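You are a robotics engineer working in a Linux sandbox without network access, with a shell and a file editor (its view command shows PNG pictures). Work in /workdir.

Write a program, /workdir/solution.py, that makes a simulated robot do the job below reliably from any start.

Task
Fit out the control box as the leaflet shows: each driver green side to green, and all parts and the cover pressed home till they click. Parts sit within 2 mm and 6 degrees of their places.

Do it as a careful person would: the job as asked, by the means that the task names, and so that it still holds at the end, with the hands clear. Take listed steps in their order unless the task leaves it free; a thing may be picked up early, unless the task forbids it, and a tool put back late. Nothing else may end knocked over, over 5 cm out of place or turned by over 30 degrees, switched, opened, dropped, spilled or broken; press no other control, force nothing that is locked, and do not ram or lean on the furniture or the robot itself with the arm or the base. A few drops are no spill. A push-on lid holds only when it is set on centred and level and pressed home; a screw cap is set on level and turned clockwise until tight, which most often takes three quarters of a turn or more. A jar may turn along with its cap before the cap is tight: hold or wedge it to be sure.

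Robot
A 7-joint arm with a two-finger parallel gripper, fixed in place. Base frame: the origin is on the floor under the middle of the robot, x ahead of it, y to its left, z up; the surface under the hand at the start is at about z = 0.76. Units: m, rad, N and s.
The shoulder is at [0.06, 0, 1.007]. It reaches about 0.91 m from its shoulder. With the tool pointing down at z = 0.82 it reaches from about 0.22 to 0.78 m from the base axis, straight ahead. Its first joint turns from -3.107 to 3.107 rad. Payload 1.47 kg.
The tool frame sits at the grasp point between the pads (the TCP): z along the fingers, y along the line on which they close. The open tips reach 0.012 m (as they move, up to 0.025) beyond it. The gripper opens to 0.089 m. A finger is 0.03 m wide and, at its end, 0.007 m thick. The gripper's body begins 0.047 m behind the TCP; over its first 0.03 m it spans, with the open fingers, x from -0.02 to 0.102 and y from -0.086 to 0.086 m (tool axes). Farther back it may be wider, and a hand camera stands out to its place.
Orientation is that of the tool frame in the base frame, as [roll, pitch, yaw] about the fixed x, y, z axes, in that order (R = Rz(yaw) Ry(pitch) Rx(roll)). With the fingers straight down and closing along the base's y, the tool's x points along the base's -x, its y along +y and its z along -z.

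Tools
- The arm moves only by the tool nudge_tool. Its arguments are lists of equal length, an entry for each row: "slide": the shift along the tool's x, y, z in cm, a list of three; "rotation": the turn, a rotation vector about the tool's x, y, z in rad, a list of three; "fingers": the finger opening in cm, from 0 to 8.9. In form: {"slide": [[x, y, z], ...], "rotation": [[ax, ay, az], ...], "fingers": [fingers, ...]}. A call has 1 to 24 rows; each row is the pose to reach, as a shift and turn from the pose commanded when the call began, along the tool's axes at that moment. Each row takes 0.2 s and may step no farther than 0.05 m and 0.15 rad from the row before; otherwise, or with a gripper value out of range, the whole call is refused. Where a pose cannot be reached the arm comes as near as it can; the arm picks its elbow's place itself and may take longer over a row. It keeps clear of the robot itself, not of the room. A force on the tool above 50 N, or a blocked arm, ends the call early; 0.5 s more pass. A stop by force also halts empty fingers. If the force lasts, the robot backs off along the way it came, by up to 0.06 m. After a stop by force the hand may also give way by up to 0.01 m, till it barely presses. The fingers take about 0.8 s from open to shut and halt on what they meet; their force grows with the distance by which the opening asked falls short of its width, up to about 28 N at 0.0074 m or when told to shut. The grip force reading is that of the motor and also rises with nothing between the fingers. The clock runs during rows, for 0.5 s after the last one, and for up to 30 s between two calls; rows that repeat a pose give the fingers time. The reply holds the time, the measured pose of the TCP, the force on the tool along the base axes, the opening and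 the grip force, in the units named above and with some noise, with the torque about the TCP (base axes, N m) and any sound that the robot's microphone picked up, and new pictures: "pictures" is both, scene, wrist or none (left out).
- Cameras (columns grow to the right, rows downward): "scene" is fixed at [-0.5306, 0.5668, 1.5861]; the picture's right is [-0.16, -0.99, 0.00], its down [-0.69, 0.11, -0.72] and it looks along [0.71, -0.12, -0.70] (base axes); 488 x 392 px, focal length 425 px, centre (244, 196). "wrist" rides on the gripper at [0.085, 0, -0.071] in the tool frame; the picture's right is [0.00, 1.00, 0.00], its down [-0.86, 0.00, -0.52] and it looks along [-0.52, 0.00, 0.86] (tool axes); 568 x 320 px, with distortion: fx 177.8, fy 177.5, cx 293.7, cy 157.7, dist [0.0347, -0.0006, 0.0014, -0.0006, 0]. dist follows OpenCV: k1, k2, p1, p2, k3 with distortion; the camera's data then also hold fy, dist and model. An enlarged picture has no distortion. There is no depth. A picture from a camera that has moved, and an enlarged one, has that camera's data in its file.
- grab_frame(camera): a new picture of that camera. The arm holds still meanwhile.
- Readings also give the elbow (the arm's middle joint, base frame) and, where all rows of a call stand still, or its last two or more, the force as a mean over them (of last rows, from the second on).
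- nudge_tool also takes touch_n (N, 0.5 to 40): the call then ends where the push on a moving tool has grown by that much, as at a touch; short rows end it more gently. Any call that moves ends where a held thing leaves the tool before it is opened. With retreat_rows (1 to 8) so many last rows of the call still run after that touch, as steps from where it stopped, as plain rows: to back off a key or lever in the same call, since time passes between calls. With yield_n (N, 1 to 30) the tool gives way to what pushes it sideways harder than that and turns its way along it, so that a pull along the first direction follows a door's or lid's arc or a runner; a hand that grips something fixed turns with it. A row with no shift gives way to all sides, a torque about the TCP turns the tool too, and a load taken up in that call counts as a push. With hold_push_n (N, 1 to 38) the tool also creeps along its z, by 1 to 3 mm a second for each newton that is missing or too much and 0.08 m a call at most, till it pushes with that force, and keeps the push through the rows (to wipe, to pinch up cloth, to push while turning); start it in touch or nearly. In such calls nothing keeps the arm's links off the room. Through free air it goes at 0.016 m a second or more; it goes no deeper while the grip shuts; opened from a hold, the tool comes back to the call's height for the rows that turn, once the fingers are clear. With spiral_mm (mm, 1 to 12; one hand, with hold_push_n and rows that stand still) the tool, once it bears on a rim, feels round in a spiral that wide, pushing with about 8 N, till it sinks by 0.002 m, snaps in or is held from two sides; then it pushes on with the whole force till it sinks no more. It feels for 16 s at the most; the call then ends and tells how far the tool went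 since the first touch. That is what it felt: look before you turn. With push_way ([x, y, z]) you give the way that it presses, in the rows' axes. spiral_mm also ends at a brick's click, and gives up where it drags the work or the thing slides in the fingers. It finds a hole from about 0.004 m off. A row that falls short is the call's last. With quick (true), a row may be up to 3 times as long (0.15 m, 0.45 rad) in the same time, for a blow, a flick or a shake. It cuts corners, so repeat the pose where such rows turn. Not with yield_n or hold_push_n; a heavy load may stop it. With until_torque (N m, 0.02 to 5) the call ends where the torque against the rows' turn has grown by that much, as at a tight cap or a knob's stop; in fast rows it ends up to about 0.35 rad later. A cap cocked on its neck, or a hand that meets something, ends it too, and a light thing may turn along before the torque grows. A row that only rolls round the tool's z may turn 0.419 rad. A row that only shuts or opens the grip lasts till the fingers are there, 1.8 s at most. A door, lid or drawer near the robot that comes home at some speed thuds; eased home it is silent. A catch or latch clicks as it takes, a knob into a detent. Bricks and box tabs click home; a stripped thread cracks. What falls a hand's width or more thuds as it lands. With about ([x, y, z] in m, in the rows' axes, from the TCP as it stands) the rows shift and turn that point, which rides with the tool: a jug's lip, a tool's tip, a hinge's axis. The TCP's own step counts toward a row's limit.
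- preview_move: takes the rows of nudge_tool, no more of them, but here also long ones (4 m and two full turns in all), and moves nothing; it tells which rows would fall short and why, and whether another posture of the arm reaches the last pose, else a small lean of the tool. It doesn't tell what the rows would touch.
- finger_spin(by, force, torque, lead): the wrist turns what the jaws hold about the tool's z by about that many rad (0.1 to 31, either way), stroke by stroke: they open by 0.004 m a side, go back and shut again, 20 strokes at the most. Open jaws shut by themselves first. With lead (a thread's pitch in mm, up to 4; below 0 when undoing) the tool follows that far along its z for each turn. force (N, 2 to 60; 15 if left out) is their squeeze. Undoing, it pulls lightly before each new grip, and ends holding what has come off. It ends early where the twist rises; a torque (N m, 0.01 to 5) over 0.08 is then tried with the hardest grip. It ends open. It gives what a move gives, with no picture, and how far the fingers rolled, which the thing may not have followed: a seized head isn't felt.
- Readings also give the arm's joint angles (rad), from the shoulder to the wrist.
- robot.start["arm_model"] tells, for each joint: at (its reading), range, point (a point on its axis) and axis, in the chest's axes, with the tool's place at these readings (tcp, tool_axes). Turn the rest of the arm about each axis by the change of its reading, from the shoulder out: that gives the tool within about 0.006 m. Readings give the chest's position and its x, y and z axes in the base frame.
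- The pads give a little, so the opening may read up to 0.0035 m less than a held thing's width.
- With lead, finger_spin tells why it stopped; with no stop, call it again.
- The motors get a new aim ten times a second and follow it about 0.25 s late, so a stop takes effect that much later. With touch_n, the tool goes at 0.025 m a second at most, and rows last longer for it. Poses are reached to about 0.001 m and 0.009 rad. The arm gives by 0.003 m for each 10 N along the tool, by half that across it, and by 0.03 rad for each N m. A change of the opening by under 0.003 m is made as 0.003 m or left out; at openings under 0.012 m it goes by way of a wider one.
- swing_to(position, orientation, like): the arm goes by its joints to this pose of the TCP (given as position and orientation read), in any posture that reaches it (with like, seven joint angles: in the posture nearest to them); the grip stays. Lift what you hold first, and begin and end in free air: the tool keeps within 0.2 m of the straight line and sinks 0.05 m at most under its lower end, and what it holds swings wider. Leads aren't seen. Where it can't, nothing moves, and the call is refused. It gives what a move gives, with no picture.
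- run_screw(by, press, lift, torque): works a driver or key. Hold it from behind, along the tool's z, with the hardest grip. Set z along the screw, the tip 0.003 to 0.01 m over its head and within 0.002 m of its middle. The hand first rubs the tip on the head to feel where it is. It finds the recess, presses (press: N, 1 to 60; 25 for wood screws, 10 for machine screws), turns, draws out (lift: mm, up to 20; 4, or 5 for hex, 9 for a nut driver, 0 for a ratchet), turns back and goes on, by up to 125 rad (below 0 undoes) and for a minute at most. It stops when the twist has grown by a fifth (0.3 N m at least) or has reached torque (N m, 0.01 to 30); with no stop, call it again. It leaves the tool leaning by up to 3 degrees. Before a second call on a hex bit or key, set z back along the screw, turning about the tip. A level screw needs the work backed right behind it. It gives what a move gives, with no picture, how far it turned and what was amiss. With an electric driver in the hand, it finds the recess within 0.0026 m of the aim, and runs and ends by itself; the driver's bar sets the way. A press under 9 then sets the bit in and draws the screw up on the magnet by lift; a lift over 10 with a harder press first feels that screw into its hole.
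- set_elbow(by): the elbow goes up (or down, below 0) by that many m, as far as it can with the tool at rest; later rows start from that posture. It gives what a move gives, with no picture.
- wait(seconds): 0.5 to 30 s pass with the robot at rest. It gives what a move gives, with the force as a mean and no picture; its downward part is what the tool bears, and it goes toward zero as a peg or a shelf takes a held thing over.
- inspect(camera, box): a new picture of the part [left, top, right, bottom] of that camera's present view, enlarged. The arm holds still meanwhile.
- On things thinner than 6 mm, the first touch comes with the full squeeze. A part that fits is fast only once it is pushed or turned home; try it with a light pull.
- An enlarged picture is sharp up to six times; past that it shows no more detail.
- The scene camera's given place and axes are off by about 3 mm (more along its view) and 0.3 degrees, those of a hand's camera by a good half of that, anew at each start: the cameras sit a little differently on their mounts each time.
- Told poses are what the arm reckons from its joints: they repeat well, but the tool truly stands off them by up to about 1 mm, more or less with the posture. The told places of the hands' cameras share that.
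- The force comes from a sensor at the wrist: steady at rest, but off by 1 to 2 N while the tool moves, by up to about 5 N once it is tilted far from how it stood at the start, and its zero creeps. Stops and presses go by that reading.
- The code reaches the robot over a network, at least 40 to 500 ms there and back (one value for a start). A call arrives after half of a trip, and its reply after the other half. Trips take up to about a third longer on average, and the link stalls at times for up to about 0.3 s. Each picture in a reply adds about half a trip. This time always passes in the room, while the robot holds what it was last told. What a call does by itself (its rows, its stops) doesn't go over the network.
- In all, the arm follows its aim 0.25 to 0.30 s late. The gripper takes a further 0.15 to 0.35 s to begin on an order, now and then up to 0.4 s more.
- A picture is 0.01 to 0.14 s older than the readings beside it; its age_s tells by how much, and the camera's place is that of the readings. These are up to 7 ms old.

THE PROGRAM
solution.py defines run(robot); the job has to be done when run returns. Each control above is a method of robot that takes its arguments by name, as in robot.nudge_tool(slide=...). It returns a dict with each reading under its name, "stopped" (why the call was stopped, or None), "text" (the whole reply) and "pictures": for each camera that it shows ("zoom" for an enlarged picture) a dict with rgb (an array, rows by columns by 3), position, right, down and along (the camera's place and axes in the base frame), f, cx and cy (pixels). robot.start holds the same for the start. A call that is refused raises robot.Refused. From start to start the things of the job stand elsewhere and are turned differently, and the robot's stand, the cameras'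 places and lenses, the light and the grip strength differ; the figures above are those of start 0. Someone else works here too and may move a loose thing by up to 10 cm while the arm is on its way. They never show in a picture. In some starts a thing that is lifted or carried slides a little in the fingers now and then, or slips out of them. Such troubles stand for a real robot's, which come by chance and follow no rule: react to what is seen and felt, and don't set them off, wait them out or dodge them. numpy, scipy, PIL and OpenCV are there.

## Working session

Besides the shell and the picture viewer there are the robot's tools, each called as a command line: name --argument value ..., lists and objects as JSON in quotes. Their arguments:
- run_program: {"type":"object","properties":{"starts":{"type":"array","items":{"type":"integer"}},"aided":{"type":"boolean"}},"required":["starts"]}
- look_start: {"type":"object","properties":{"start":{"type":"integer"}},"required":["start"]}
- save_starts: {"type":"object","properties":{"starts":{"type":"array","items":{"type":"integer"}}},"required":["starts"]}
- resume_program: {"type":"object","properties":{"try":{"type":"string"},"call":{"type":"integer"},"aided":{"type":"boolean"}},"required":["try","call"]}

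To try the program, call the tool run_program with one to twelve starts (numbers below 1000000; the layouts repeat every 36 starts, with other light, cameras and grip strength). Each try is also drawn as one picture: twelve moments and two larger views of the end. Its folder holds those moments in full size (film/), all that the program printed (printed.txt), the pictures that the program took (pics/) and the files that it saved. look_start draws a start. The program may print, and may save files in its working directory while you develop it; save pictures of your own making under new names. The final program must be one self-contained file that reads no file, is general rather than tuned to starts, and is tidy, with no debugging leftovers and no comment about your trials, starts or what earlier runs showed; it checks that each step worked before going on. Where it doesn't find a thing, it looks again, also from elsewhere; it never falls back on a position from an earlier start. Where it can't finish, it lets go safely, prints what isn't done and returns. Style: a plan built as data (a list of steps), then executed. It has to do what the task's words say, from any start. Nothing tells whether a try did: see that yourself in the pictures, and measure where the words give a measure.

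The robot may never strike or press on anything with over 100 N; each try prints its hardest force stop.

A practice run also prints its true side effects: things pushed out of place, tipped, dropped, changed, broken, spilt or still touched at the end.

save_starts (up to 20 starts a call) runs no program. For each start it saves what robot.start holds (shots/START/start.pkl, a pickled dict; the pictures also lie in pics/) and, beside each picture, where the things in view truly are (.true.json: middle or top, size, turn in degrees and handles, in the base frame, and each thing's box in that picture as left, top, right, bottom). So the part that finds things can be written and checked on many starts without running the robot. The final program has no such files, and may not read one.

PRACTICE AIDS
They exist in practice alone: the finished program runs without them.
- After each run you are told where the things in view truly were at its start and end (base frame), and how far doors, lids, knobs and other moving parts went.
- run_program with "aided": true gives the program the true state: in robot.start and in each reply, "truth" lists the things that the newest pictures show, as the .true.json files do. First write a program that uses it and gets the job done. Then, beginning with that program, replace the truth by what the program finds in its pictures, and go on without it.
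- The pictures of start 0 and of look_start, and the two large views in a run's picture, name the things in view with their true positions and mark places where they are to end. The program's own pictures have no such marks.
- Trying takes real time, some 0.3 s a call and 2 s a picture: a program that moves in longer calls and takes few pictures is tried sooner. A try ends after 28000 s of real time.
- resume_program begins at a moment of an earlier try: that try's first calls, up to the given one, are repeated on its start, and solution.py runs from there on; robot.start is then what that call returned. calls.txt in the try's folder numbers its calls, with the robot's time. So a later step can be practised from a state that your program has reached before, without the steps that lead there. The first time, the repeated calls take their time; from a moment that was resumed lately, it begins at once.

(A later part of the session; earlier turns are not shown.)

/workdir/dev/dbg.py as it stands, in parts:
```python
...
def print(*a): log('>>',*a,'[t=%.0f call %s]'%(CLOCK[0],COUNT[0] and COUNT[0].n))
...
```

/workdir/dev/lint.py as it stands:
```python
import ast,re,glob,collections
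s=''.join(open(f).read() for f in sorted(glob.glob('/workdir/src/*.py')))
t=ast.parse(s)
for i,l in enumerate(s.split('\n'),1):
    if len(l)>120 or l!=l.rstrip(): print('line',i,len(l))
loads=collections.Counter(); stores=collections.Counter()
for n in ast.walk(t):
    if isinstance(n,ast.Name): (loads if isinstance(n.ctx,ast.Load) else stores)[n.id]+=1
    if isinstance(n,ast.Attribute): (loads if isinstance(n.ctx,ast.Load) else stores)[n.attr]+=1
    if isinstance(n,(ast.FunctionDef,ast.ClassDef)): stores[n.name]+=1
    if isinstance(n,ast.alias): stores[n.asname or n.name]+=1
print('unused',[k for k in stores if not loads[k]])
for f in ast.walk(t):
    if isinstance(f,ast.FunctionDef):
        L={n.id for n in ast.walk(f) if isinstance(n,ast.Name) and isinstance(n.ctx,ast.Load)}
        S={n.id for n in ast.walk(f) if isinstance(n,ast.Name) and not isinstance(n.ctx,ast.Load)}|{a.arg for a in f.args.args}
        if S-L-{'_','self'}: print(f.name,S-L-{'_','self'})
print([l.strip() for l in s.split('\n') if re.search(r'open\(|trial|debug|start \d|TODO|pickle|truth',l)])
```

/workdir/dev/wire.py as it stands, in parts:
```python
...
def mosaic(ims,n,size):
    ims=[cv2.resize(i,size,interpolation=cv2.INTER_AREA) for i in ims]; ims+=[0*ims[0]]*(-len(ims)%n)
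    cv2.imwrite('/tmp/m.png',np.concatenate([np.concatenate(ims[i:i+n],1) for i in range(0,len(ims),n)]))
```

run_program --starts '[300,307,314,321]'

```text
start 300: the program ran to its end; ended at 1375 s after 771 calls; force stops 0; side effects: none; picture: runs/069_start300/film.png
truly, at the start (base frame, m): control box middle [0.608, -0.053, 0.774], turned 90.0 degrees; motor driver middle [0.693, 0.135, 0.767], turned -170.0 degrees; motor driver middle [0.506, 0.132, 0.767], turned -3.0 degrees; motor driver middle [0.583, 0.111, 0.772], turned -32.0 degrees; extruder driver middle [0.642, 0.048, 0.77], turned -98.0 degrees; ten-amp fuse middle [0.7, -0.009, 0.762], turned -8.0 degrees; twenty-amp fuse middle [0.486, 0.033, 0.762], turned 99.0 degrees; bed relay middle [0.52, -0.113, 0.768], turned -67.0 degrees; fan cover middle [0.586, -0.29, 0.789], turned -41.0 degrees; control box leaflet middle [0.608, 0.521, 0.893], turned -90.0 degrees
truly, at the end (base frame, m): control box middle [0.608, -0.053, 0.774], turned 90.0 degrees; motor driver middle [0.583, -0.068, 0.792], turned 90.0 degrees; motor driver middle [0.583, -0.038, 0.792], turned 90.0 degrees; motor driver middle [0.583, -0.098, 0.792], turned 90.0 degrees; extruder driver middle [0.583, -0.008, 0.792], turned 90.0 degrees; ten-amp fuse middle [0.628, -0.098, 0.79], turned 90.0 degrees; twenty-amp fuse middle [0.628, -0.07, 0.79], turned 89.0 degrees; bed relay middle [0.628, -0.037, 0.797], turned -90.0 degrees; fan cover middle [0.608, -0.053, 0.806], turned -90.0 degrees; flux brush middle [0.715, -0.06, 0.769], turned -91.0 degrees; test cradle clamp middle [0.8, -0.093, 0.847], turned to 105.0 degrees (shut 0.0, open 105.0); lithium cell middle [0.748, 0.019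, 0.769], turned -85.0 degrees; antistatic holder middle [0.592, 0.14, 0.766], turned -90.0 degrees; lithium cell middle [0.811, 0.009, 0.769], turned -85.0 degrees; test cradle middle [0.805, -0.16, 0.776], turned -90.0 degrees; black banana plug middle [0.843, -0.14, 0.793], turned -90.0 degrees
truly, parts that move: test cradle clamp turns from 0 (shut) to 105 (open) degrees: 105 at the start, 105 to 105 on the way, 105 at the end; soldering station power switch turns from -12 (shut) to 12 (open) degrees: -12 at the start, -12 to -12 on the way, -12 at the end; soldering station heat dial turns from 0 (shut) to 180 (open) degrees: 0 at the start, 0 to 0 on the way, 0 at the end; reflow hot plate power switch turns from -12 (shut) to 12 (open) degrees: -12 at the start, -12 to -12 on the way, -12 at the end
look the bench over
bring the box within reach
fit the X driver
fit the Y driver
  stopped in row 7: the held thing left the tool
fit the Z driver
fit the extruder driver
  the fingers caught hold of something else
fit the 10 A fuse
fit the 20 A fuse
fit the bed relay
  stopped in row 9: the held thing left the tool
  the fingers caught hold of something else
put on the cover
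take the hand away
The control box is fitted out and closed.

start 307: the program ran to its end; ended at 1433 s after 793 calls; force stops 1, the hardest at 50 N; side effects: none; picture: runs/069_start307/film.png
truly, at the start (base frame, m): control box middle [0.723, -0.121, 0.774], turned -91.0 degrees; motor driver middle [0.778, -0.014, 0.767], turned -97.0 degrees; motor driver middle [0.589, -0.029, 0.767], turned -77.0 degrees; motor driver middle [0.795, 0.163, 0.767], turned 71.0 degrees; extruder driver middle [0.648, 0.001, 0.772], turned 135.0 degrees; ten-amp fuse middle [0.6, -0.069, 0.762], turned -9.0 degrees; twenty-amp fuse middle [0.775, 0.048, 0.762], turned -64.0 degrees; bed relay middle [0.601, 0.184, 0.768], turned 91.0 degrees; fan cover middle [0.705, -0.293, 0.789], turned -105.0 degrees; control box leaflet middle [0.693, 0.469, 0.893], turned -86.0 degrees
truly, at the end (base frame, m): control box middle [0.708, -0.117, 0.774], turned -91.0 degrees; motor driver middle [0.733, -0.073, 0.792], turned -91.0 degrees; motor driver middle [0.733, -0.103, 0.792], turned -91.0 degrees; motor driver middle [0.732, -0.133, 0.792], turned -91.0 degrees; extruder driver middle [0.732, -0.163, 0.792], turned -91.0 degrees; ten-amp fuse middle [0.687, -0.072, 0.79], turned -91.0 degrees; twenty-amp fuse middle [0.687, -0.1, 0.79], turned -92.0 degrees; bed relay middle [0.686, -0.133, 0.797], turned 89.0 degrees; fan cover middle [0.708, -0.117, 0.806], turned -91.0 degrees; flux brush middle [0.815, -0.11, 0.769], turned -90.0 degrees; test cradle clamp middle [0.9, -0.143, 0.847], turned to 105.0 degrees (shut 0.0, open 105.0); lithium cell middle [0.848, -0.031, 0.769], turned -85.0 degrees; antistatic holder middle [0.674, 0.089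, 0.766], turned -86.0 degrees; lithium cell middle [0.911, -0.041, 0.769], turned -85.0 degrees; test cradle middle [0.905, -0.21, 0.776], turned -90.0 degrees; black banana plug middle [0.943, -0.19, 0.793], turned -90.0 degrees
truly, parts that move: test cradle clamp turns from 0 (shut) to 105 (open) degrees: 105 at the start, 105 to 105 on the way, 105 at the end; soldering station power switch turns from -12 (shut) to 12 (open) degrees: -12 at the start, -12 to -12 on the way, -12 at the end; soldering station heat dial turns from 0 (shut) to 180 (open) degrees: 0 at the start, 0 to 0 on the way, 0 at the end
look the bench over
bring the box within reach
fit the X driver
fit the Y driver
fit the Z driver
fit the extruder driver
fit the 10 A fuse
fit the 20 A fuse
fit the bed relay
put on the cover
take the hand away
The control box is fitted out and closed.

start 314: the program ran to its end; ended at 1770 s after 921 calls; force stops 0; side effects: none; picture: runs/069_start314/film.png
truly, at the start (base frame, m): control box middle [0.632, -0.059, 0.774], turned -101.0 degrees; motor driver middle [0.671, 0.235, 0.77], turned 79.0 degrees; motor driver middle [0.718, -0.206, 0.767], turned -114.0 degrees; motor driver middle [0.644, -0.182, 0.767], turned -99.0 degrees; extruder driver middle [0.724, 0.018, 0.767], turned 108.0 degrees; ten-amp fuse middle [0.759, 0.075, 0.762], turned -88.0 degrees; twenty-amp fuse middle [0.641, 0.052, 0.766], turned -108.0 degrees; bed relay middle [0.547, 0.207, 0.768], turned -61.0 degrees; fan cover middle [0.665, -0.32, 0.789], turned 177.0 degrees
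truly, at the end (base frame, m): control box middle [0.632, -0.059, 0.774], turned -101.0 degrees; motor driver middle [0.654, -0.078, 0.792], turned -101.0 degrees; motor driver middle [0.665, -0.019, 0.792], turned -101.0 degrees; motor driver middle [0.659, -0.049, 0.792], turned -101.0 degrees; extruder driver middle [0.648, -0.108, 0.792], turned -101.0 degrees; ten-amp fuse middle [0.619, -0.01, 0.79], turned -101.0 degrees; twenty-amp fuse middle [0.614, -0.038, 0.79], turned -101.0 degrees; bed relay middle [0.608, -0.07, 0.797], turned 80.0 degrees; fan cover middle [0.632, -0.059, 0.806], turned -101.0 degrees; flux brush middle [0.765, -0.06, 0.769], turned -90.0 degrees; test cradle clamp middle [0.85, -0.093, 0.847], turned to 105.0 degrees (shut 0.0, open 105.0); lithium cell middle [0.798, 0.019, 0.769], turned -85.0 degrees; antistatic holder middle [0.659, 0.141, 0.766], turned -101.0 degrees; lithium cell middle [0.861, 0.009, 0.769], turned -85.0 degrees; test cradle middle [0.855, -0.16, 0.776], turned -90.0 degrees; black banana plug middle [0.893, -0.14, 0.793], turned -90.0 degrees
truly, parts that move: test cradle clamp turns from 0 (shut) to 105 (open) degrees: 105 at the start, 105 to 105 on the way, 105 at the end; soldering station power switch turns from -12 (shut) to 12 (open) degrees: -12 at the start, -12 to -12 on the way, -12 at the end; heat gun trigger slides from 0 (shut) to 8 (open) mm: -0 at the start, -0 to -0 on the way, -0 at the end; soldering station heat dial turns from 0 (shut) to 180 (open) degrees: 0 at the start, 0 to 0 on the way, 0 at the end; reflow hot plate power switch turns from -12 (shut) to 12 (open) degrees: -12 at the start, -12 to -12 on the way, -12 at the end
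look the bench over
bring the box within reach
fit the X driver
fit the Y driver
fit the Z driver
fit the extruder driver
  stopped in row 4: the held thing left the tool
  stopped in row 15: the held thing left the tool
  stopped in row 17: the held thing left the tool
fit the 10 A fuse
  the fingers don't hold it as they should
fit the 20 A fuse
fit the bed relay
  stopped in row 6: the held thing left the tool
put on the cover
  stopped in row 12: the held thing left the tool
  stopped in row 5: the held thing left the tool
take the hand away
The control box is fitted out and closed.

start 321: the program ran to its end; ended at 1759 s after 838 calls; force stops 0; side effects: none; picture: runs/069_start321/film.png
truly, at the start (base frame, m): control box middle [0.7, -0.068, 0.774], turned -74.0 degrees; motor driver middle [0.816, 0.082, 0.767], turned 154.0 degrees; motor driver middle [0.589, -0.164, 0.767], turned 46.0 degrees; motor driver middle [0.59, 0.14, 0.767], turned 128.0 degrees; extruder driver middle [0.693, 0.191, 0.772], turned 61.0 degrees; ten-amp fuse middle [0.746, 0.219, 0.767], turned -83.0 degrees; twenty-amp fuse middle [0.635, 0.048, 0.762], turned 172.0 degrees; bed relay middle [0.594, 0.034, 0.768], turned 55.0 degrees; fan cover middle [0.655, -0.318, 0.789], turned -84.0 degrees
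truly, at the end (base frame, m): control box middle [0.7, -0.068, 0.774], turned -73.0 degrees; motor driver middle [0.728, -0.076, 0.792], turned -73.0 degrees; motor driver middle [0.711, -0.018, 0.792], turned -73.0 degrees; motor driver middle [0.72, -0.047, 0.792], turned -73.0 degrees; extruder driver middle [0.737, -0.104, 0.792], turned -73.0 degrees; ten-amp fuse middle [0.667, -0.031, 0.79], turned -73.0 degrees; twenty-amp fuse middle [0.675, -0.058, 0.79], turned -73.0 degrees; bed relay middle [0.685, -0.09, 0.797], turned 107.0 degrees; fan cover middle [0.7, -0.068, 0.806], turned -73.0 degrees; flux brush middle [0.815, -0.06, 0.769], turned -90.0 degrees; test cradle clamp middle [0.9, -0.093, 0.847], turned to 105.0 degrees (shut 0.0, open 105.0); lithium cell middle [0.848, 0.019, 0.769], turned -85.0 degrees; test cradle middle [0.905, -0.16, 0.776], turned -90.0 degrees; lithium cell middle [0.911, 0.009, 0.769], turned -85.0 degrees; black banana plug middle [0.943, -0.14, 0.793], turned -90.0 degrees; antistatic holder middle [0.714, 0.167, 0.766], turned -83.0 degrees
truly, parts that move: test cradle clamp turns from 0 (shut) to 105 (open) degrees: 105 at the start, 105 to 105 on the way, 105 at the end; soldering station power switch turns from -12 (shut) to 12 (open) degrees: -12 at the start, -12 to -12 on the way, -12 at the end; reflow hot plate power switch turns from -12 (shut) to 12 (open) degrees: -12 at the start, -12 to -12 on the way, -12 at the end; reflow hot plate start button slides from 0 (shut) to 3 (open) mm: -0 at the start, -0 to -0 on the way, -0 at the end; soldering station heat dial turns from 0 (shut) to 180 (open) degrees: 0 at the start, 0 to 0 on the way, 0 at the end
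look the bench over
bring the box within reach
fit the X driver
  the fingers came down on something
fit the Y driver
fit the Z driver
fit the extruder driver
fit the 10 A fuse
fit the 20 A fuse
fit the bed relay
put on the cover
take the hand away
The control box is fitted out and closed.
```

```bash
cd /workdir; cat > dev/chk.py <<'EOF'
import sys,re,numpy as np
# chk.py "<'truly, at the end' line>" : each part's offset from its seat in the box's frame (mm, degrees)
for line in sys.stdin:
    if not line.strip(): continue
    tag=line.split(':')[0]
    T=[(m[0].strip(),np.array(eval(m[1]))*1000,float(m[2])) for m in re.findall(r'([a-z\- ]+) middle (\[[^\]]*\]), turned (-?[\d.]+)',line)]
    b=next(t for t in T if t[0]=='control box'); y=np.radians(b[2]); R=np.array([[np.cos(y),-np.sin(y)],[np.sin(y),np.cos(y)]])
    S={'motor driver':([(-45,25),(-15,25),(15,25)],792,360),'extruder driver':([(45,25)],792,360),'ten-amp fuse':([(-45,-21)],790,180),'twenty-amp fuse':([(-17,-21)],790,180),'bed relay':([(16,-21)],797,180),'fan cover':([(0,0)],806,180)}
    out=[]
    for n,p,a in T:
        if n in S:
            l=R.T@(p-b[1])[:2]; d=min(np.linalg.norm(l-s) for s in S[n][0]); per=S[n][2]
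            out.append((d,abs(p[2]-S[n][1]),abs((a-b[2]+per/2)%per-per/2)))
    print(tag,len(out),'things; worst xy %.1f mm, z %.0f mm, turn %.0f deg'%tuple(np.max(out,0)))
EOF
python3 dev/chk.py <<'EOF'
300: control box middle [0.608, -0.053, 0.774], turned 90.0 degrees; motor driver middle [0.583, -0.068, 0.792], turned 90.0 degrees; motor driver middle [0.583, -0.038, 0.792], turned 90.0 degrees; motor driver middle [0.583, -0.098, 0.792], turned 90.0 degrees; extruder driver middle [0.583, -0.008, 0.792], turned 90.0 degrees; ten-amp fuse middle [0.628, -0.098, 0.79], turned 90.0 degrees; twenty-amp fuse middle [0.628, -0.07, 0.79], turned 89.0 degrees; bed relay middle [0.628, -0.037, 0.797], turned -90.0 degrees; fan cover middle [0.608, -0.053, 0.806], turned -90.0 degrees
307: control box middle [0.708, -0.117, 0.774], turned -91.0 degrees; motor driver middle [0.733, -0.073, 0.792], turned -91.0 degrees; motor driver middle [0.733, -0.103, 0.792], turned -91.0 degrees; motor driver middle [0.732, -0.133, 0.792], turned -91.0 degrees; extruder driver middle [0.732, -0.163, 0.792], turned -91.0 degrees; ten-amp fuse middle [0.687, -0.072, 0.79], turned -91.0 degrees; twenty-amp fuse middle [0.687, -0.1, 0.79], turned -92.0 degrees; bed relay middle [0.686, -0.133, 0.797], turned 89.0 degrees; fan cover middle [0.708, -0.117, 0.806], turned -91.0 degrees
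314: control box middle [0.632, -0.059, 0.774], turned -101.0 degrees; motor driver middle [0.654, -0.078, 0.792], turned -101.0 degrees; motor driver middle [0.665, -0.019, 0.792], turned -101.0 degrees; motor driver middle [0.659, -0.049, 0.792], turned -101.0 degrees; extruder driver middle [0.648, -0.108, 0.792], turned -101.0 degrees; ten-amp fuse middle [0.619, -0.01, 0.79], turned -101.0 degrees; twenty-amp fuse middle [0.614, -0.038, 0.79], turned -101.0 degrees; bed relay middle [0.608, -0.07, 0.797], turned 80.0 degrees; fan cover middle [0.632, -0.059, 0.806], turned -101.0 degrees
321: control box middle [0.7, -0.068, 0.774], turned -73.0 degrees; motor driver middle [0.728, -0.076, 0.792], turned -73.0 degrees; motor driver middle [0.711, -0.018, 0.792], turned -73.0 degrees; motor driver middle [0.72, -0.047, 0.792], turned -73.0 degrees; extruder driver middle [0.737, -0.104, 0.792], turned -73.0 degrees; ten-amp fuse middle [0.667, -0.031, 0.79], turned -73.0 degrees; twenty-amp fuse middle [0.675, -0.058, 0.79], turned -73.0 degrees; bed relay middle [0.685, -0.09, 0.797], turned 107.0 degrees; fan cover middle [0.7, -0.068, 0.806], turned -73.0 degrees
EOF
```

```text
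300 8 things; worst xy 1.0 mm, z 0 mm, turn 1 deg
307 8 things; worst xy 1.0 mm, z 0 mm, turn 1 deg
314 8 things; worst xy 1.3 mm, z 0 mm, turn 1 deg
321 8 things; worst xy 1.0 mm, z 0 mm, turn 0 deg
```

View /workdir/runs/069_start314/film.png

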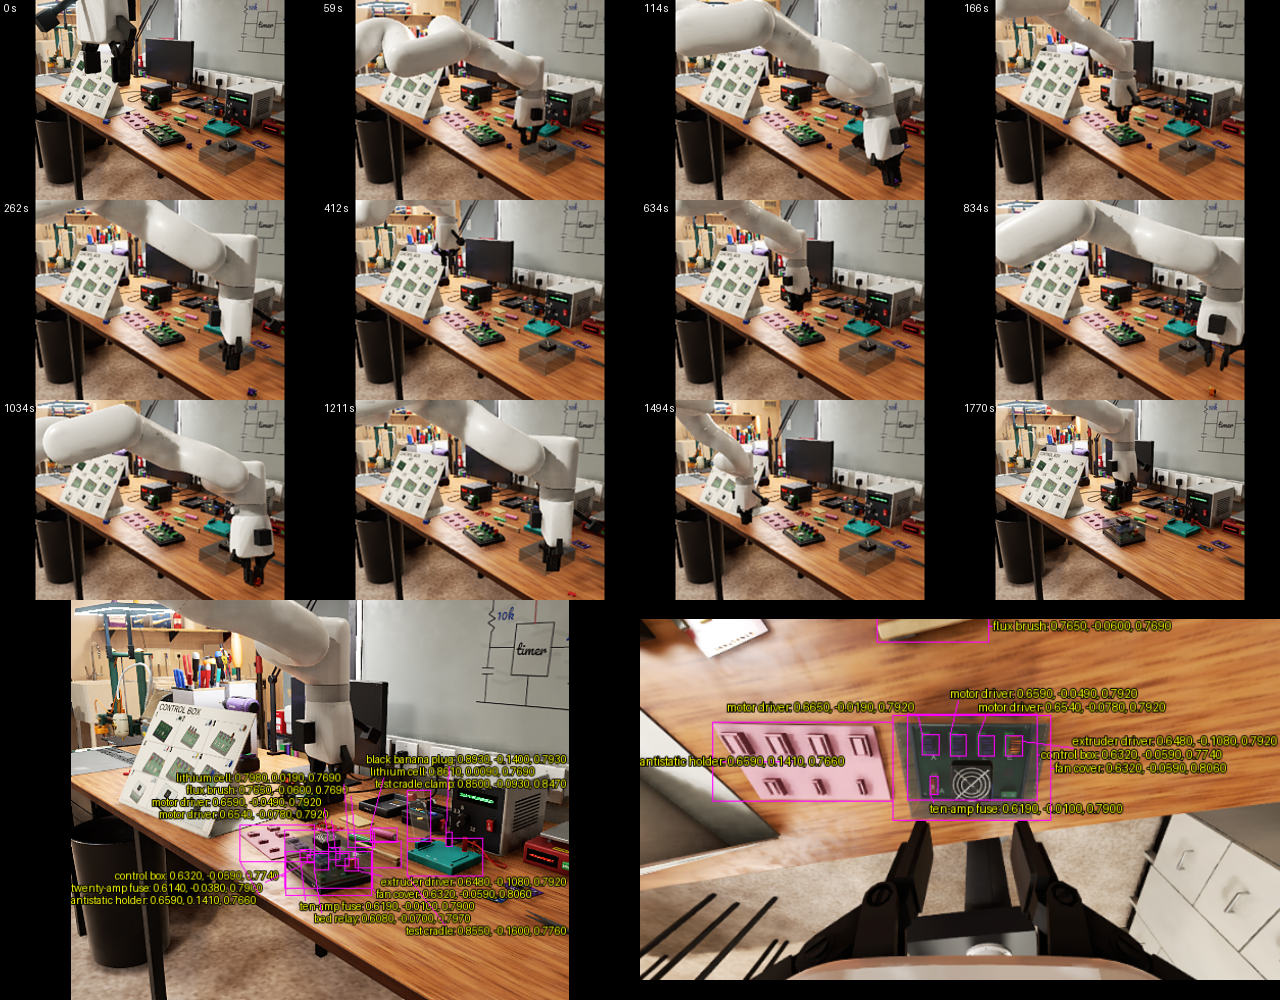

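run_program --starts '[328,335,342,349,356,363]'

```text
start 328: the program ran to its end; ended at 1468 s after 718 calls; force stops 0; side effects: none; picture: runs/070_start328/film.png
truly, at the start (base frame, m): control box middle [0.708, -0.086, 0.774], turned 0.0 degrees; motor driver middle [0.683, 0.192, 0.772], turned 137.0 degrees; motor driver middle [0.647, 0.087, 0.771], turned -61.0 degrees; motor driver middle [0.781, 0.15, 0.767], turned -114.0 degrees; extruder driver middle [0.63, -0.005, 0.767], turned -100.0 degrees; ten-amp fuse middle [0.588, -0.15, 0.762], turned -169.0 degrees; twenty-amp fuse middle [0.587, 0.177, 0.762], turned 51.0 degrees; bed relay middle [0.715, 0.011, 0.768], turned 13.0 degrees; fan cover middle [0.713, -0.294, 0.789], turned 99.0 degrees; antistatic holder middle [0.685, 0.18, 0.766], turned -89.0 degrees
truly, at the end (base frame, m): control box middle [0.708, -0.086, 0.774], turned 0.0 degrees; motor driver middle [0.723, -0.061, 0.792], turned 0.0 degrees; motor driver middle [0.663, -0.06, 0.792], turned 0.0 degrees; motor driver middle [0.693, -0.061, 0.792], turned 0.0 degrees; extruder driver middle [0.753, -0.061, 0.792], turned 0.0 degrees; ten-amp fuse middle [0.663, -0.106, 0.79], turned 0.0 degrees; twenty-amp fuse middle [0.691, -0.106, 0.79], turned 0.0 degrees; bed relay middle [0.724, -0.107, 0.797], turned 180.0 degrees; fan cover middle [0.708, -0.086, 0.806], turned 0.0 degrees; flux brush middle [0.815, -0.01, 0.769], turned -90.0 degrees; test cradle clamp middle [0.9, -0.043, 0.847], turned to 105.0 degrees (shut 0.0, open 105.0); test cradle middle [0.905, -0.11, 0.776], turned -90.0 degrees; lithium cell middle [0.848, 0.069, 0.769], turned -85.0 degrees; sensor board middle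 [0.835, -0.26, 0.764], turned -85.0 degrees; black banana plug middle [0.943, -0.09, 0.793], turned -90.0 degrees; red banana plug middle [0.943, -0.13, 0.793], turned -90.0 degrees
truly, parts that move: test cradle clamp turns from 0 (shut) to 105 (open) degrees: 105 at the start, 105 to 105 on the way, 105 at the end; heat gun trigger slides from 0 (shut) to 8 (open) mm: -0 at the start, -0 to -0 on the way, -0 at the end; soldering station power switch turns from -12 (shut) to 12 (open) degrees: -12 at the start, -12 to -12 on the way, -12 at the end
look the bench over
bring the box within reach
fit the X driver
fit the Y driver
fit the Z driver
fit the extruder driver
fit the 10 A fuse
fit the 20 A fuse
fit the bed relay
put on the cover
take the hand away
The control box is fitted out and closed.

start 335: the program ran to its end; ended at 1405 s after 757 calls; force stops 0; side effects: none; picture: runs/070_start335/film.png
truly, at the start (base frame, m): control box middle [0.586, 0.058, 0.774], turned -3.0 degrees; motor driver middle [0.683, 0.345, 0.767], turned 77.0 degrees; motor driver middle [0.475, 0.361, 0.767], turned -108.0 degrees; motor driver middle [0.712, -0.065, 0.767], turned 89.0 degrees; extruder driver middle [0.488, 0.058, 0.767], turned -16.0 degrees; twenty-amp fuse middle [0.534, 0.265, 0.767], turned 27.0 degrees; bed relay middle [0.544, 0.377, 0.768], turned 121.0 degrees; fan cover middle [0.58, -0.103, 0.789], turned -76.0 degrees; antistatic holder middle [0.555, 0.234, 0.766], turned -83.0 degrees; flux brush middle [0.715, 0.09, 0.769], turned -90.0 degrees
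truly, at the end (base frame, m): control box middle [0.586, 0.058, 0.774], turned -3.0 degrees; motor driver middle [0.602, 0.082, 0.792], turned -3.0 degrees; motor driver middle [0.542, 0.085, 0.792], turned -3.0 degrees; motor driver middle [0.572, 0.084, 0.792], turned -3.0 degrees; extruder driver middle [0.632, 0.081, 0.792], turned -3.0 degrees; ten-amp fuse middle [0.54, 0.039, 0.79], turned -3.0 degrees; twenty-amp fuse middle [0.568, 0.038, 0.79], turned -3.0 degrees; bed relay middle [0.601, 0.036, 0.797], turned -3.0 degrees; fan cover middle [0.586, 0.058, 0.806], turned -3.0 degrees; flux brush middle [0.715, 0.09, 0.769], turned -90.0 degrees; test cradle clamp middle [0.8, 0.057, 0.847], turned to 105.0 degrees (shut 0.0, open 105.0); antistatic holder middle [0.555, 0.235, 0.766], turned -83.0 degrees; lithium cell middle [0.748, 0.169, 0.769], turned -85.0 degrees; test cradle middle [0.805, -0.01, 0.776], turned -90.0 degrees; lithium cell middle [0.811, 0.159, 0.769], turned -85.0 degrees; sensor board middle [0.735, -0.16, 0.764], turned -85.0 degrees
truly, parts that move: test cradle clamp turns from 0 (shut) to 105 (open) degrees: 105 at the start, 105 to 105 on the way, 105 at the end; soldering station power switch turns from -12 (shut) to 12 (open) degrees: -12 at the start, -12 to -12 on the way, -12 at the end; soldering station heat dial turns from 0 (shut) to 180 (open) degrees: 0 at the start, 0 to 0 on the way, 0 at the end; heat gun trigger slides from 0 (shut) to 8 (open) mm: -0 at the start, -0 to -0 on the way, -0 at the end; reflow hot plate power switch turns from -12 (shut) to 12 (open) degrees: -12 at the start, -12 to -12 on the way, -12 at the end
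look the bench over
bring the box within reach
fit the X driver
fit the Y driver
fit the Z driver
fit the extruder driver
  the fingers caught hold of something else
  the fingers caught hold of something else
fit the 10 A fuse
fit the 20 A fuse
fit the bed relay
put on the cover
take the hand away
The control box is fitted out and closed.

start 342: the program ran to its end; ended at 1835 s after 951 calls; force stops 0; side effects: none; picture: runs/070_start342/film.png
truly, at the start (base frame, m): control box middle [0.581, 0.031, 0.774], turned -85.0 degrees; motor driver middle [0.655, 0.271, 0.768], turned 120.0 degrees; motor driver middle [0.45, 0.251, 0.767], turned 10.0 degrees; motor driver middle [0.529, 0.336, 0.768], turned 69.0 degrees; extruder driver middle [0.443, 0.326, 0.767], turned 78.0 degrees; ten-amp fuse middle [0.499, 0.023, 0.762], turned -58.0 degrees; twenty-amp fuse middle [0.424, 0.008, 0.762], turned -180.0 degrees; bed relay middle [0.629, 0.216, 0.768], turned 59.0 degrees; fan cover middle [0.535, -0.232, 0.789], turned 109.0 degrees; sensor board middle [0.685, -0.21, 0.764], turned -85.0 degrees; test cradle clamp middle [0.75, 0.007, 0.847], turned to 105.0 degrees (shut 0.0, open 105.0); tweezers middle [0.67, -0.335, 0.763], turned -2.0 degrees; flux brush middle [0.665, 0.04, 0.769], turned -90.0 degrees; blinker board middle [0.75, -0.23, 0.764], turned -102.0 degrees; test cradle middle [0.755, -0.06, 0.776], turned -90.0 degrees; red banana plug middle [0.793, -0.08, 0.793], turned -90.0 degrees
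truly, at the end (base frame, m): control box middle [0.581, 0.031, 0.774], turned -85.0 degrees; motor driver middle [0.608, 0.019, 0.792], turned -85.0 degrees; motor driver middle [0.605, 0.048, 0.792], turned -85.0 degrees; motor driver middle [0.602, 0.078, 0.792], turned -85.0 degrees; extruder driver middle [0.61, -0.011, 0.792], turned -85.0 degrees; ten-amp fuse middle [0.556, 0.074, 0.79], turned 95.0 degrees; twenty-amp fuse middle [0.559, 0.046, 0.79], turned 95.0 degrees; bed relay middle [0.562, 0.013, 0.797], turned 95.0 degrees; fan cover middle [0.581, 0.031, 0.806], turned 95.0 degrees; flux brush middle [0.665, 0.04, 0.769], turned -90.0 degrees; test cradle clamp middle [0.75, 0.007, 0.847], turned to 105.0 degrees (shut 0.0, open 105.0); lithium cell middle [0.698, 0.119, 0.769], turned -85.0 degrees; test cradle middle [0.755, -0.06, 0.776], turned -90.0 degrees; lithium cell middle [0.761, 0.109, 0.769], turned -85.0 degrees; antistatic holder middle [0.542, 0.24, 0.766], turned -90.0 degrees; red banana plug middle [0.793, -0.08, 0.793], turned -90.0 degrees
truly, parts that move: test cradle clamp turns from 0 (shut) to 105 (open) degrees: 105 at the start, 105 to 105 on the way, 105 at the end; soldering station power switch turns from -12 (shut) to 12 (open) degrees: -12 at the start, -12 to -12 on the way, -12 at the end; soldering station heat dial turns from 0 (shut) to 180 (open) degrees: 0 at the start, 0 to 0 on the way, 0 at the end; heat gun trigger slides from 0 (shut) to 8 (open) mm: -0 at the start, -0 to -0 on the way, -0 at the end
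look the bench over
bring the box within reach
fit the X driver
fit the Y driver
fit the Z driver
  the fingers caught hold of something else
  stopped in row 7: the held thing left the tool
fit the extruder driver
fit the 10 A fuse
  stopped in row 13: the held thing left the tool
fit the 20 A fuse
  stopped in row 18: the held thing left the tool
fit the bed relay
put on the cover
take the hand away
The control box is fitted out and closed.

start 349: the program ran to its end; ended at 1370 s after 718 calls; force stops 2, the hardest at 50 N; side effects: none; picture: runs/070_start349/film.png
truly, at the start (base frame, m): control box middle [0.655, -0.074, 0.774], turned 172.0 degrees; motor driver middle [0.579, 0.049, 0.767], turned 178.0 degrees; motor driver middle [0.637, 0.169, 0.772], turned -90.0 degrees; motor driver middle [0.738, 0.115, 0.767], turned -147.0 degrees; extruder driver middle [0.533, -0.037, 0.767], turned 17.0 degrees; ten-amp fuse middle [0.648, 0.14, 0.767], turned 149.0 degrees; twenty-amp fuse middle [0.717, 0.203, 0.762], turned -174.0 degrees; bed relay middle [0.541, 0.113, 0.768], turned 20.0 degrees; fan cover middle [0.625, -0.244, 0.789], turned 52.0 degrees; antistatic holder middle [0.642, 0.19, 0.766], turned -90.0 degrees; flux brush middle [0.765, -0.01, 0.769], turned -90.0 degrees
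truly, at the end (base frame, m): control box middle [0.655, -0.074, 0.774], turned 172.0 degrees; motor driver middle [0.637, -0.097, 0.792], turned 172.0 degrees; motor driver middle [0.666, -0.101, 0.792], turned 172.0 degrees; motor driver middle [0.696, -0.105, 0.792], turned 172.0 degrees; extruder driver middle [0.607, -0.093, 0.792], turned 172.0 degrees; ten-amp fuse middle [0.702, -0.059, 0.79], turned 172.0 degrees; twenty-amp fuse middle [0.675, -0.055, 0.79], turned 172.0 degrees; bed relay middle [0.642, -0.051, 0.797], turned -8.0 degrees; fan cover middle [0.655, -0.074, 0.806], turned -8.0 degrees; flux brush middle [0.765, -0.01, 0.769], turned -90.0 degrees; test cradle clamp middle [0.85, -0.043, 0.847], turned to 105.0 degrees (shut 0.0, open 105.0); test cradle middle [0.855, -0.11, 0.776], turned -90.0 degrees; lithium cell middle [0.798, 0.069, 0.769], turned -85.0 degrees; sensor board middle [0.785, -0.26, 0.764], turned -85.0 degrees; lithium cell middle [0.861, 0.059, 0.769], turned -85.0 degrees; black test lead middle [0.912, -0.049, 0.775]
truly, parts that move: test cradle clamp turns from 0 (shut) to 105 (open) degrees: 105 at the start, 105 to 105 on the way, 105 at the end; heat gun trigger slides from 0 (shut) to 8 (open) mm: -0 at the start, -0 to -0 on the way, -0 at the end
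look the bench over
bring the box within reach
fit the X driver
fit the Y driver
fit the Z driver
fit the extruder driver
fit the 10 A fuse
fit the 20 A fuse
fit the bed relay
put on the cover
take the hand away
The control box is fitted out and closed.

start 356: the program ran to its end; ended at 1681 s after 770 calls; force stops 0; side effects: none; picture: runs/070_start356/film.png
truly, at the start (base frame, m): control box middle [0.582, -0.051, 0.774], turned -16.0 degrees; motor driver middle [0.682, 0.111, 0.767], turned -106.0 degrees; motor driver middle [0.493, 0.091, 0.767], turned 29.0 degrees; motor driver middle [0.652, -0.164, 0.767], turned -177.0 degrees; extruder driver middle [0.495, 0.197, 0.767], turned -124.0 degrees; ten-amp fuse middle [0.604, 0.231, 0.766], turned 85.0 degrees; twenty-amp fuse middle [0.58, -0.186, 0.762], turned -24.0 degrees; bed relay middle [0.675, 0.059, 0.768], turned 119.0 degrees; fan cover middle [0.613, -0.302, 0.789], turned -160.0 degrees; antistatic holder middle [0.592, 0.14, 0.766], turned -90.0 degrees; flux brush middle [0.715, -0.06, 0.769], turned -90.0 degrees; lithium cell middle [0.748, 0.019, 0.769], turned -85.0 degrees; test cradle clamp middle [0.8, -0.093, 0.847], turned to 105.0 degrees (shut 0.0, open 105.0); driver board middle [0.755, 0.14, 0.764], turned -82.0 degrees; lithium cell middle [0.811, 0.009, 0.769], turned -85.0 degrees; solder reel middle [0.762, 0.24, 0.796], turned -90.0 degrees
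truly, at the end (base frame, m): control box middle [0.582, -0.051, 0.774], turned -16.0 degrees; motor driver middle [0.574, -0.023, 0.792], turned -16.0 degrees; motor driver middle [0.546, -0.014, 0.792], turned -16.0 degrees; motor driver middle [0.603, -0.031, 0.792], turned -16.0 degrees; extruder driver middle [0.632, -0.039, 0.792], turned -16.0 degrees; ten-amp fuse middle [0.533, -0.059, 0.79], turned -15.0 degrees; twenty-amp fuse middle [0.56, -0.066, 0.79], turned -16.0 degrees; bed relay middle [0.592, -0.075, 0.797], turned -16.0 degrees; fan cover middle [0.582, -0.051, 0.806], turned 164.0 degrees; flux brush middle [0.715, -0.06, 0.769], turned -90.0 degrees; test cradle clamp middle [0.8, -0.093, 0.847], turned to 105.0 degrees (shut 0.0, open 105.0); lithium cell middle [0.748, 0.019, 0.769], turned -85.0 degrees; antistatic holder middle [0.592, 0.14, 0.766], turned -90.0 degrees; lithium cell middle [0.811, 0.009, 0.769], turned -85.0 degrees; test cradle middle [0.805, -0.16, 0.776], turned -90.0 degrees; driver board middle [0.755, 0.14, 0.764], turned -82.0 degrees
truly, parts that move: test cradle clamp turns from 0 (shut) to 105 (open) degrees: 105 at the start, 105 to 105 on the way, 105 at the end; reflow hot plate power switch turns from -12 (shut) to 12 (open) degrees: -12 at the start, -12 to -12 on the way, -12 at the end
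look the bench over
bring the box within reach
fit the X driver
fit the Y driver
fit the Z driver
fit the extruder driver
  stopped in row 19: the held thing left the tool
fit the 10 A fuse
fit the 20 A fuse
fit the bed relay
put on the cover
take the hand away
The control box is fitted out and closed.

start 363: the program ran to its end; ended at 1403 s after 734 calls; force stops 0; side effects: none; picture: runs/070_start363/film.png
truly, at the start (base frame, m): control box middle [0.672, 0.05, 0.774], turned 178.0 degrees; motor driver middle [0.557, 0.244, 0.767], turned -48.0 degrees; motor driver middle [0.691, 0.317, 0.771], turned 35.0 degrees; motor driver middle [0.736, 0.246, 0.767], turned -122.0 degrees; extruder driver middle [0.771, -0.071, 0.767], turned 107.0 degrees; ten-amp fuse middle [0.688, 0.28, 0.767], turned 48.0 degrees; twenty-amp fuse middle [0.52, -0.004, 0.762], turned 128.0 degrees; bed relay middle [0.558, 0.099, 0.768], turned -37.0 degrees; fan cover middle [0.613, -0.121, 0.789], turned -163.0 degrees
truly, at the end (base frame, m): control box middle [0.672, 0.05, 0.774], turned 178.0 degrees; motor driver middle [0.686, 0.025, 0.792], turned 178.0 degrees; motor driver middle [0.656, 0.026, 0.792], turned 178.0 degrees; motor driver middle [0.716, 0.024, 0.792], turned 178.0 degrees; extruder driver middle [0.626, 0.027, 0.792], turned 178.0 degrees; ten-amp fuse middle [0.718, 0.07, 0.79], turned 178.0 degrees; twenty-amp fuse middle [0.69, 0.071, 0.79], turned 177.0 degrees; bed relay middle [0.657, 0.072, 0.797], turned -2.0 degrees; fan cover middle [0.672, 0.05, 0.806], turned 178.0 degrees; flux brush middle [0.765, 0.04, 0.769], turned -90.0 degrees; test cradle clamp middle [0.85, 0.007, 0.847], turned to 105.0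 degrees (shut 0.0, open 105.0); lithium cell middle [0.798, 0.119, 0.769], turned -85.0 degrees; antistatic holder middle [0.643, 0.236, 0.766], turned -86.0 degrees; lithium cell middle [0.861, 0.109, 0.769], turned -85.0 degrees; test cradle middle [0.855, -0.06, 0.776], turned -90.0 degrees; black banana plug middle [0.893, -0.04, 0.793], turned -90.0 degrees
truly, parts that move: test cradle clamp turns from 0 (shut) to 105 (open) degrees: 105 at the start, 105 to 105 on the way, 105 at the end; soldering station power switch turns from -12 (shut) to 12 (open) degrees: -12 at the start, -12 to -12 on the way, -12 at the end; soldering station heat dial turns from 0 (shut) to 180 (open) degrees: 0 at the start, 0 to 0 on the way, 0 at the end; reflow hot plate power switch turns from -12 (shut) to 12 (open) degrees: -12 at the start, -12 to -12 on the way, -12 at the end
look the bench over
bring the box within reach
fit the X driver
fit the Y driver
fit the Z driver
fit the extruder driver
fit the 10 A fuse
fit the 20 A fuse
fit the bed relay
put on the cover
take the hand away
The control box is fitted out and closed.
```

```bash
cd /workdir; python3 dev/chk.py <<'EOF'
328: control box middle [0.708, -0.086, 0.774], turned 0.0 degrees; motor driver middle [0.723, -0.061, 0.792], turned 0.0 degrees; motor driver middle [0.663, -0.06, 0.792], turned 0.0 degrees; motor driver middle [0.693, -0.061, 0.792], turned 0.0 degrees; extruder driver middle [0.753, -0.061, 0.792], turned 0.0 degrees; ten-amp fuse middle [0.663, -0.106, 0.79], turned 0.0 degrees; twenty-amp fuse middle [0.691, -0.106, 0.79], turned 0.0 degrees; bed relay middle [0.724, -0.107, 0.797], turned 180.0 degrees; fan cover middle [0.708, -0.086, 0.806], turned 0.0 degrees
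335: control box middle [0.586, 0.058, 0.774], turned -3.0 degrees; motor driver middle [0.602, 0.082, 0.792], turned -3.0 degrees; motor driver middle [0.542, 0.085, 0.792], turned -3.0 degrees; motor driver middle [0.572, 0.084, 0.792], turned -3.0 degrees; extruder driver middle [0.632, 0.081, 0.792], turned -3.0 degrees; ten-amp fuse middle [0.54, 0.039, 0.79], turned -3.0 degrees; twenty-amp fuse middle [0.568, 0.038, 0.79], turned -3.0 degrees; bed relay middle [0.601, 0.036, 0.797], turned -3.0 degrees; fan cover middle [0.586, 0.058, 0.806], turned -3.0 degrees
342: control box middle [0.581, 0.031, 0.774], turned -85.0 degrees; motor driver middle [0.608, 0.019, 0.792], turned -85.0 degrees; motor driver middle [0.605, 0.048, 0.792], turned -85.0 degrees; motor driver middle [0.602, 0.078, 0.792], turned -85.0 degrees; extruder driver middle [0.61, -0.011, 0.792], turned -85.0 degrees; ten-amp fuse middle [0.556, 0.074, 0.79], turned 95.0 degrees; twenty-amp fuse middle [0.559, 0.046, 0.79], turned 95.0 degrees; bed relay middle [0.562, 0.013, 0.797], turned 95.0 degrees; fan cover middle [0.581, 0.031, 0.806], turned 95.0 degrees
349: control box middle [0.655, -0.074, 0.774], turned 172.0 degrees; motor driver middle [0.637, -0.097, 0.792], turned 172.0 degrees; motor driver middle [0.666, -0.101, 0.792], turned 172.0 degrees; motor driver middle [0.696, -0.105, 0.792], turned 172.0 degrees; extruder driver middle [0.607, -0.093, 0.792], turned 172.0 degrees; ten-amp fuse middle [0.702, -0.059, 0.79], turned 172.0 degrees; twenty-amp fuse middle [0.675, -0.055, 0.79], turned 172.0 degrees; bed relay middle [0.642, -0.051, 0.797], turned -8.0 degrees; fan cover middle [0.655, -0.074, 0.806], turned -8.0 degrees
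356: control box middle [0.582, -0.051, 0.774], turned -16.0 degrees; motor driver middle [0.574, -0.023, 0.792], turned -16.0 degrees; motor driver middle [0.546, -0.014, 0.792], turned -16.0 degrees; motor driver middle [0.603, -0.031, 0.792], turned -16.0 degrees; extruder driver middle [0.632, -0.039, 0.792], turned -16.0 degrees; ten-amp fuse middle [0.533, -0.059, 0.79], turned -15.0 degrees; twenty-amp fuse middle [0.56, -0.066, 0.79], turned -16.0 degrees; bed relay middle [0.592, -0.075, 0.797], turned -16.0 degrees; fan cover middle [0.582, -0.051, 0.806], turned 164.0 degrees
363: control box middle [0.672, 0.05, 0.774], turned 178.0 degrees; motor driver middle [0.686, 0.025, 0.792], turned 178.0 degrees; motor driver middle [0.656, 0.026, 0.792], turned 178.0 degrees; motor driver middle [0.716, 0.024, 0.792], turned 178.0 degrees; extruder driver middle [0.626, 0.027, 0.792], turned 178.0 degrees; ten-amp fuse middle [0.718, 0.07, 0.79], turned 178.0 degrees; twenty-amp fuse middle [0.69, 0.071, 0.79], turned 177.0 degrees; bed relay middle [0.657, 0.072, 0.797], turned -2.0 degrees; fan cover middle [0.672, 0.05, 0.806], turned 178.0 degrees
EOF
for d in runs/069_start* runs/070_start*; do cmp -s solution.py $d/solution.py && s=same || s=DIFFERENT; echo "$d $s drops=$(grep -c 'left the tool' $d/printed.txt) caught=$(grep -c 'caught hold' $d/printed.txt) down=$(grep -c 'came down' $d/printed.txt) badgrip=$(grep -c "don't hold" $d/printed.txt)"; done
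python3 dev/lint.py; sed -n 1,32p solution.py; grep -n -i "open(\|pickle\|truth\|imwrite\|start [0-9]\|trial\|debug" solution.py
python3 - <<'EOF'
import cv2,glob,numpy as np
ims=[]
for d in sorted(glob.glob('/workdir/runs/069_start*')+glob.glob('/workdir/runs/070_start*')):
    im=cv2.imread(sorted(glob.glob(d+'/film/*.png'))[-1]); h,w=im.shape[:2]
    c=cv2.resize(im,(400,321),interpolation=cv2.INTER_AREA)
    for col,t in (((0,0,0),4),((255,255,255),1)): cv2.putText(c,d.split('start')[1],(4,20),0,0.7,col,t)
    ims.append(c)
ims+=[0*ims[0]]*(-len(ims)%4)
cv2.imwrite('/tmp/m.png',np.concatenate([np.concatenate(ims[i:i+4],1) for i in range(0,len(ims),4)]))
EOF
```

```text
328 8 things; worst xy 1.0 mm, z 0 mm, turn 0 deg
335 8 things; worst xy 0.5 mm, z 0 mm, turn 0 deg
342 8 things; worst xy 1.1 mm, z 0 mm, turn 0 deg
349 8 things; worst xy 0.7 mm, z 0 mm, turn 0 deg
356 8 things; worst xy 0.7 mm, z 0 mm, turn 1 deg
363 8 things; worst xy 0.7 mm, z 0 mm, turn 1 deg
runs/069_start300 same drops=2 caught=2 down=0 badgrip=0
runs/069_start307 same drops=0 caught=0 down=0 badgrip=0
runs/069_start314 same drops=6 caught=0 down=0 badgrip=1
runs/069_start321 same drops=0 caught=0 down=1 badgrip=0
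runs/070_start328 same drops=0 caught=0 down=0 badgrip=0
runs/070_start335 same drops=0 caught=2 down=0 badgrip=0
runs/070_start342 same drops=3 caught=1 down=0 badgrip=0
runs/070_start349 same drops=0 caught=0 down=0 badgrip=0
runs/070_start356 same drops=1 caught=0 down=0 badgrip=0
runs/070_start363 same drops=0 caught=0 down=0 badgrip=0
unused ['run', '__init__', '_']
[]
"""Fit out the control box: four drivers, two fuses, the relay and the cover.

The parts lie on their sides. Each one is carried to a clear spot at the bench's
front edge, gripped there from the side, turned upright, lined up over its socket
with the wrist camera and pressed home. Lengths are in mm, angles in rad, and a
pose is a 4 x 4 matrix in the base frame.
"""
import re
from collections import namedtuple
from contextlib import suppress
from functools import lru_cache
from itertools import combinations, product

import cv2
import numpy as np
from numpy.lib.stride_tricks import sliding_window_view
from scipy.spatial import ConvexHull
from scipy.spatial.transform import Rotation

BENCH = 760.0
X, Y, Z = np.eye(3)
AROUND = 0 * X, X, -X, Y, -Y


class Trouble(Exception):
    """A step did not go as planned and may be tried again."""


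class NoRoom(Trouble):
    """The hand can't get to a place."""
```

View /tmp/m.png

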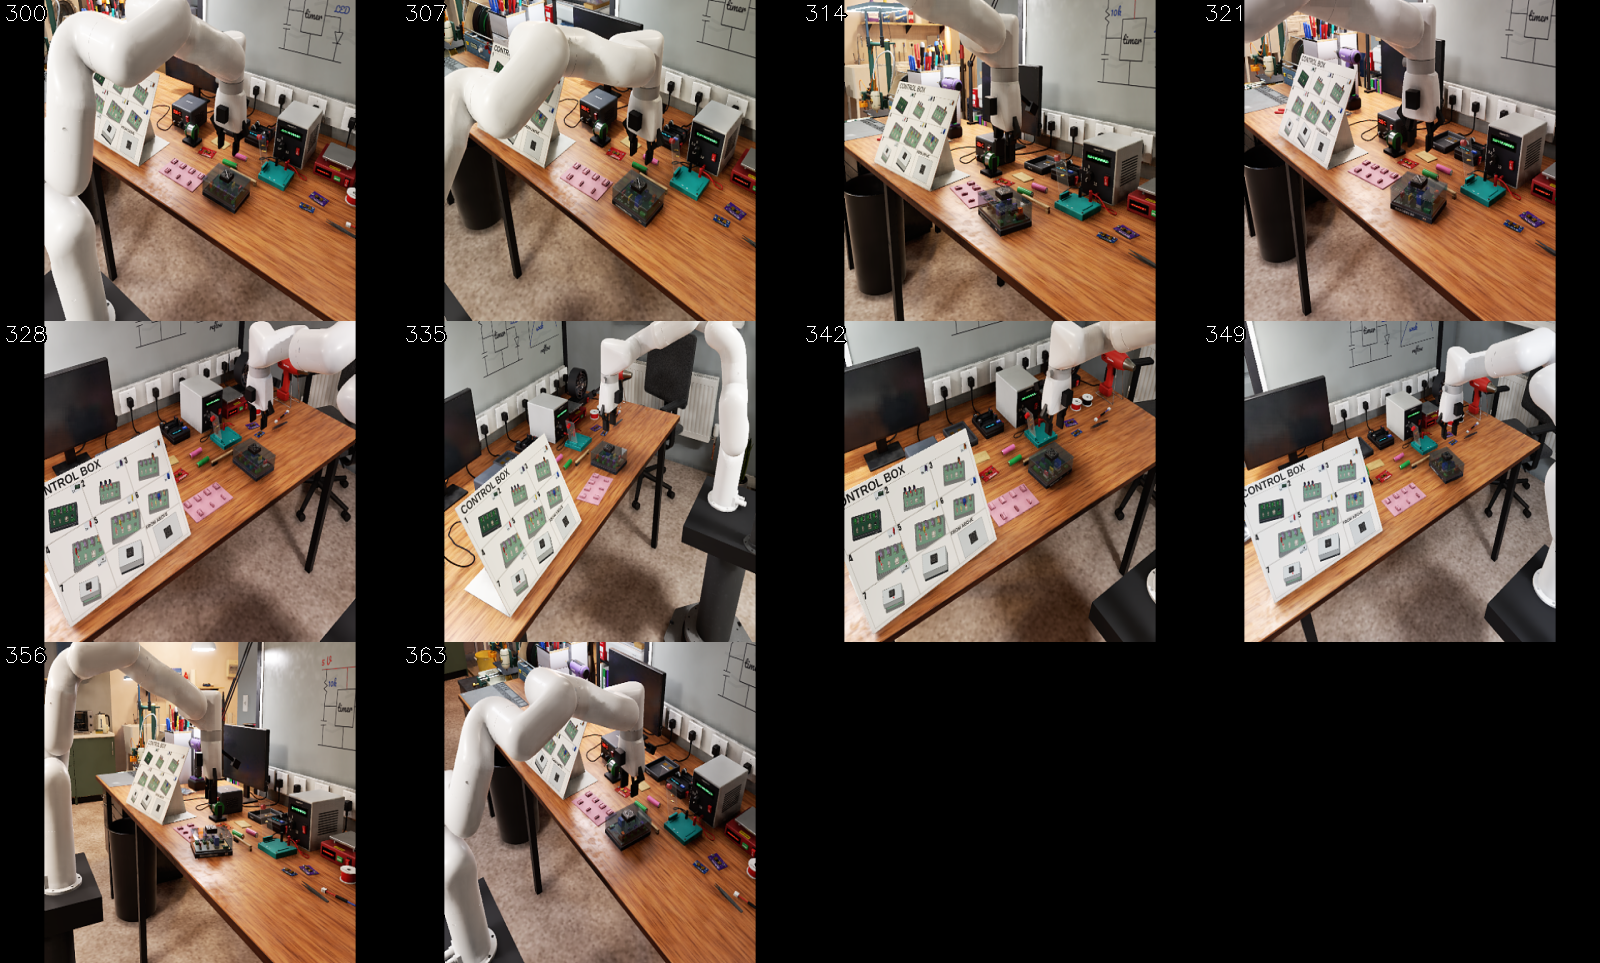

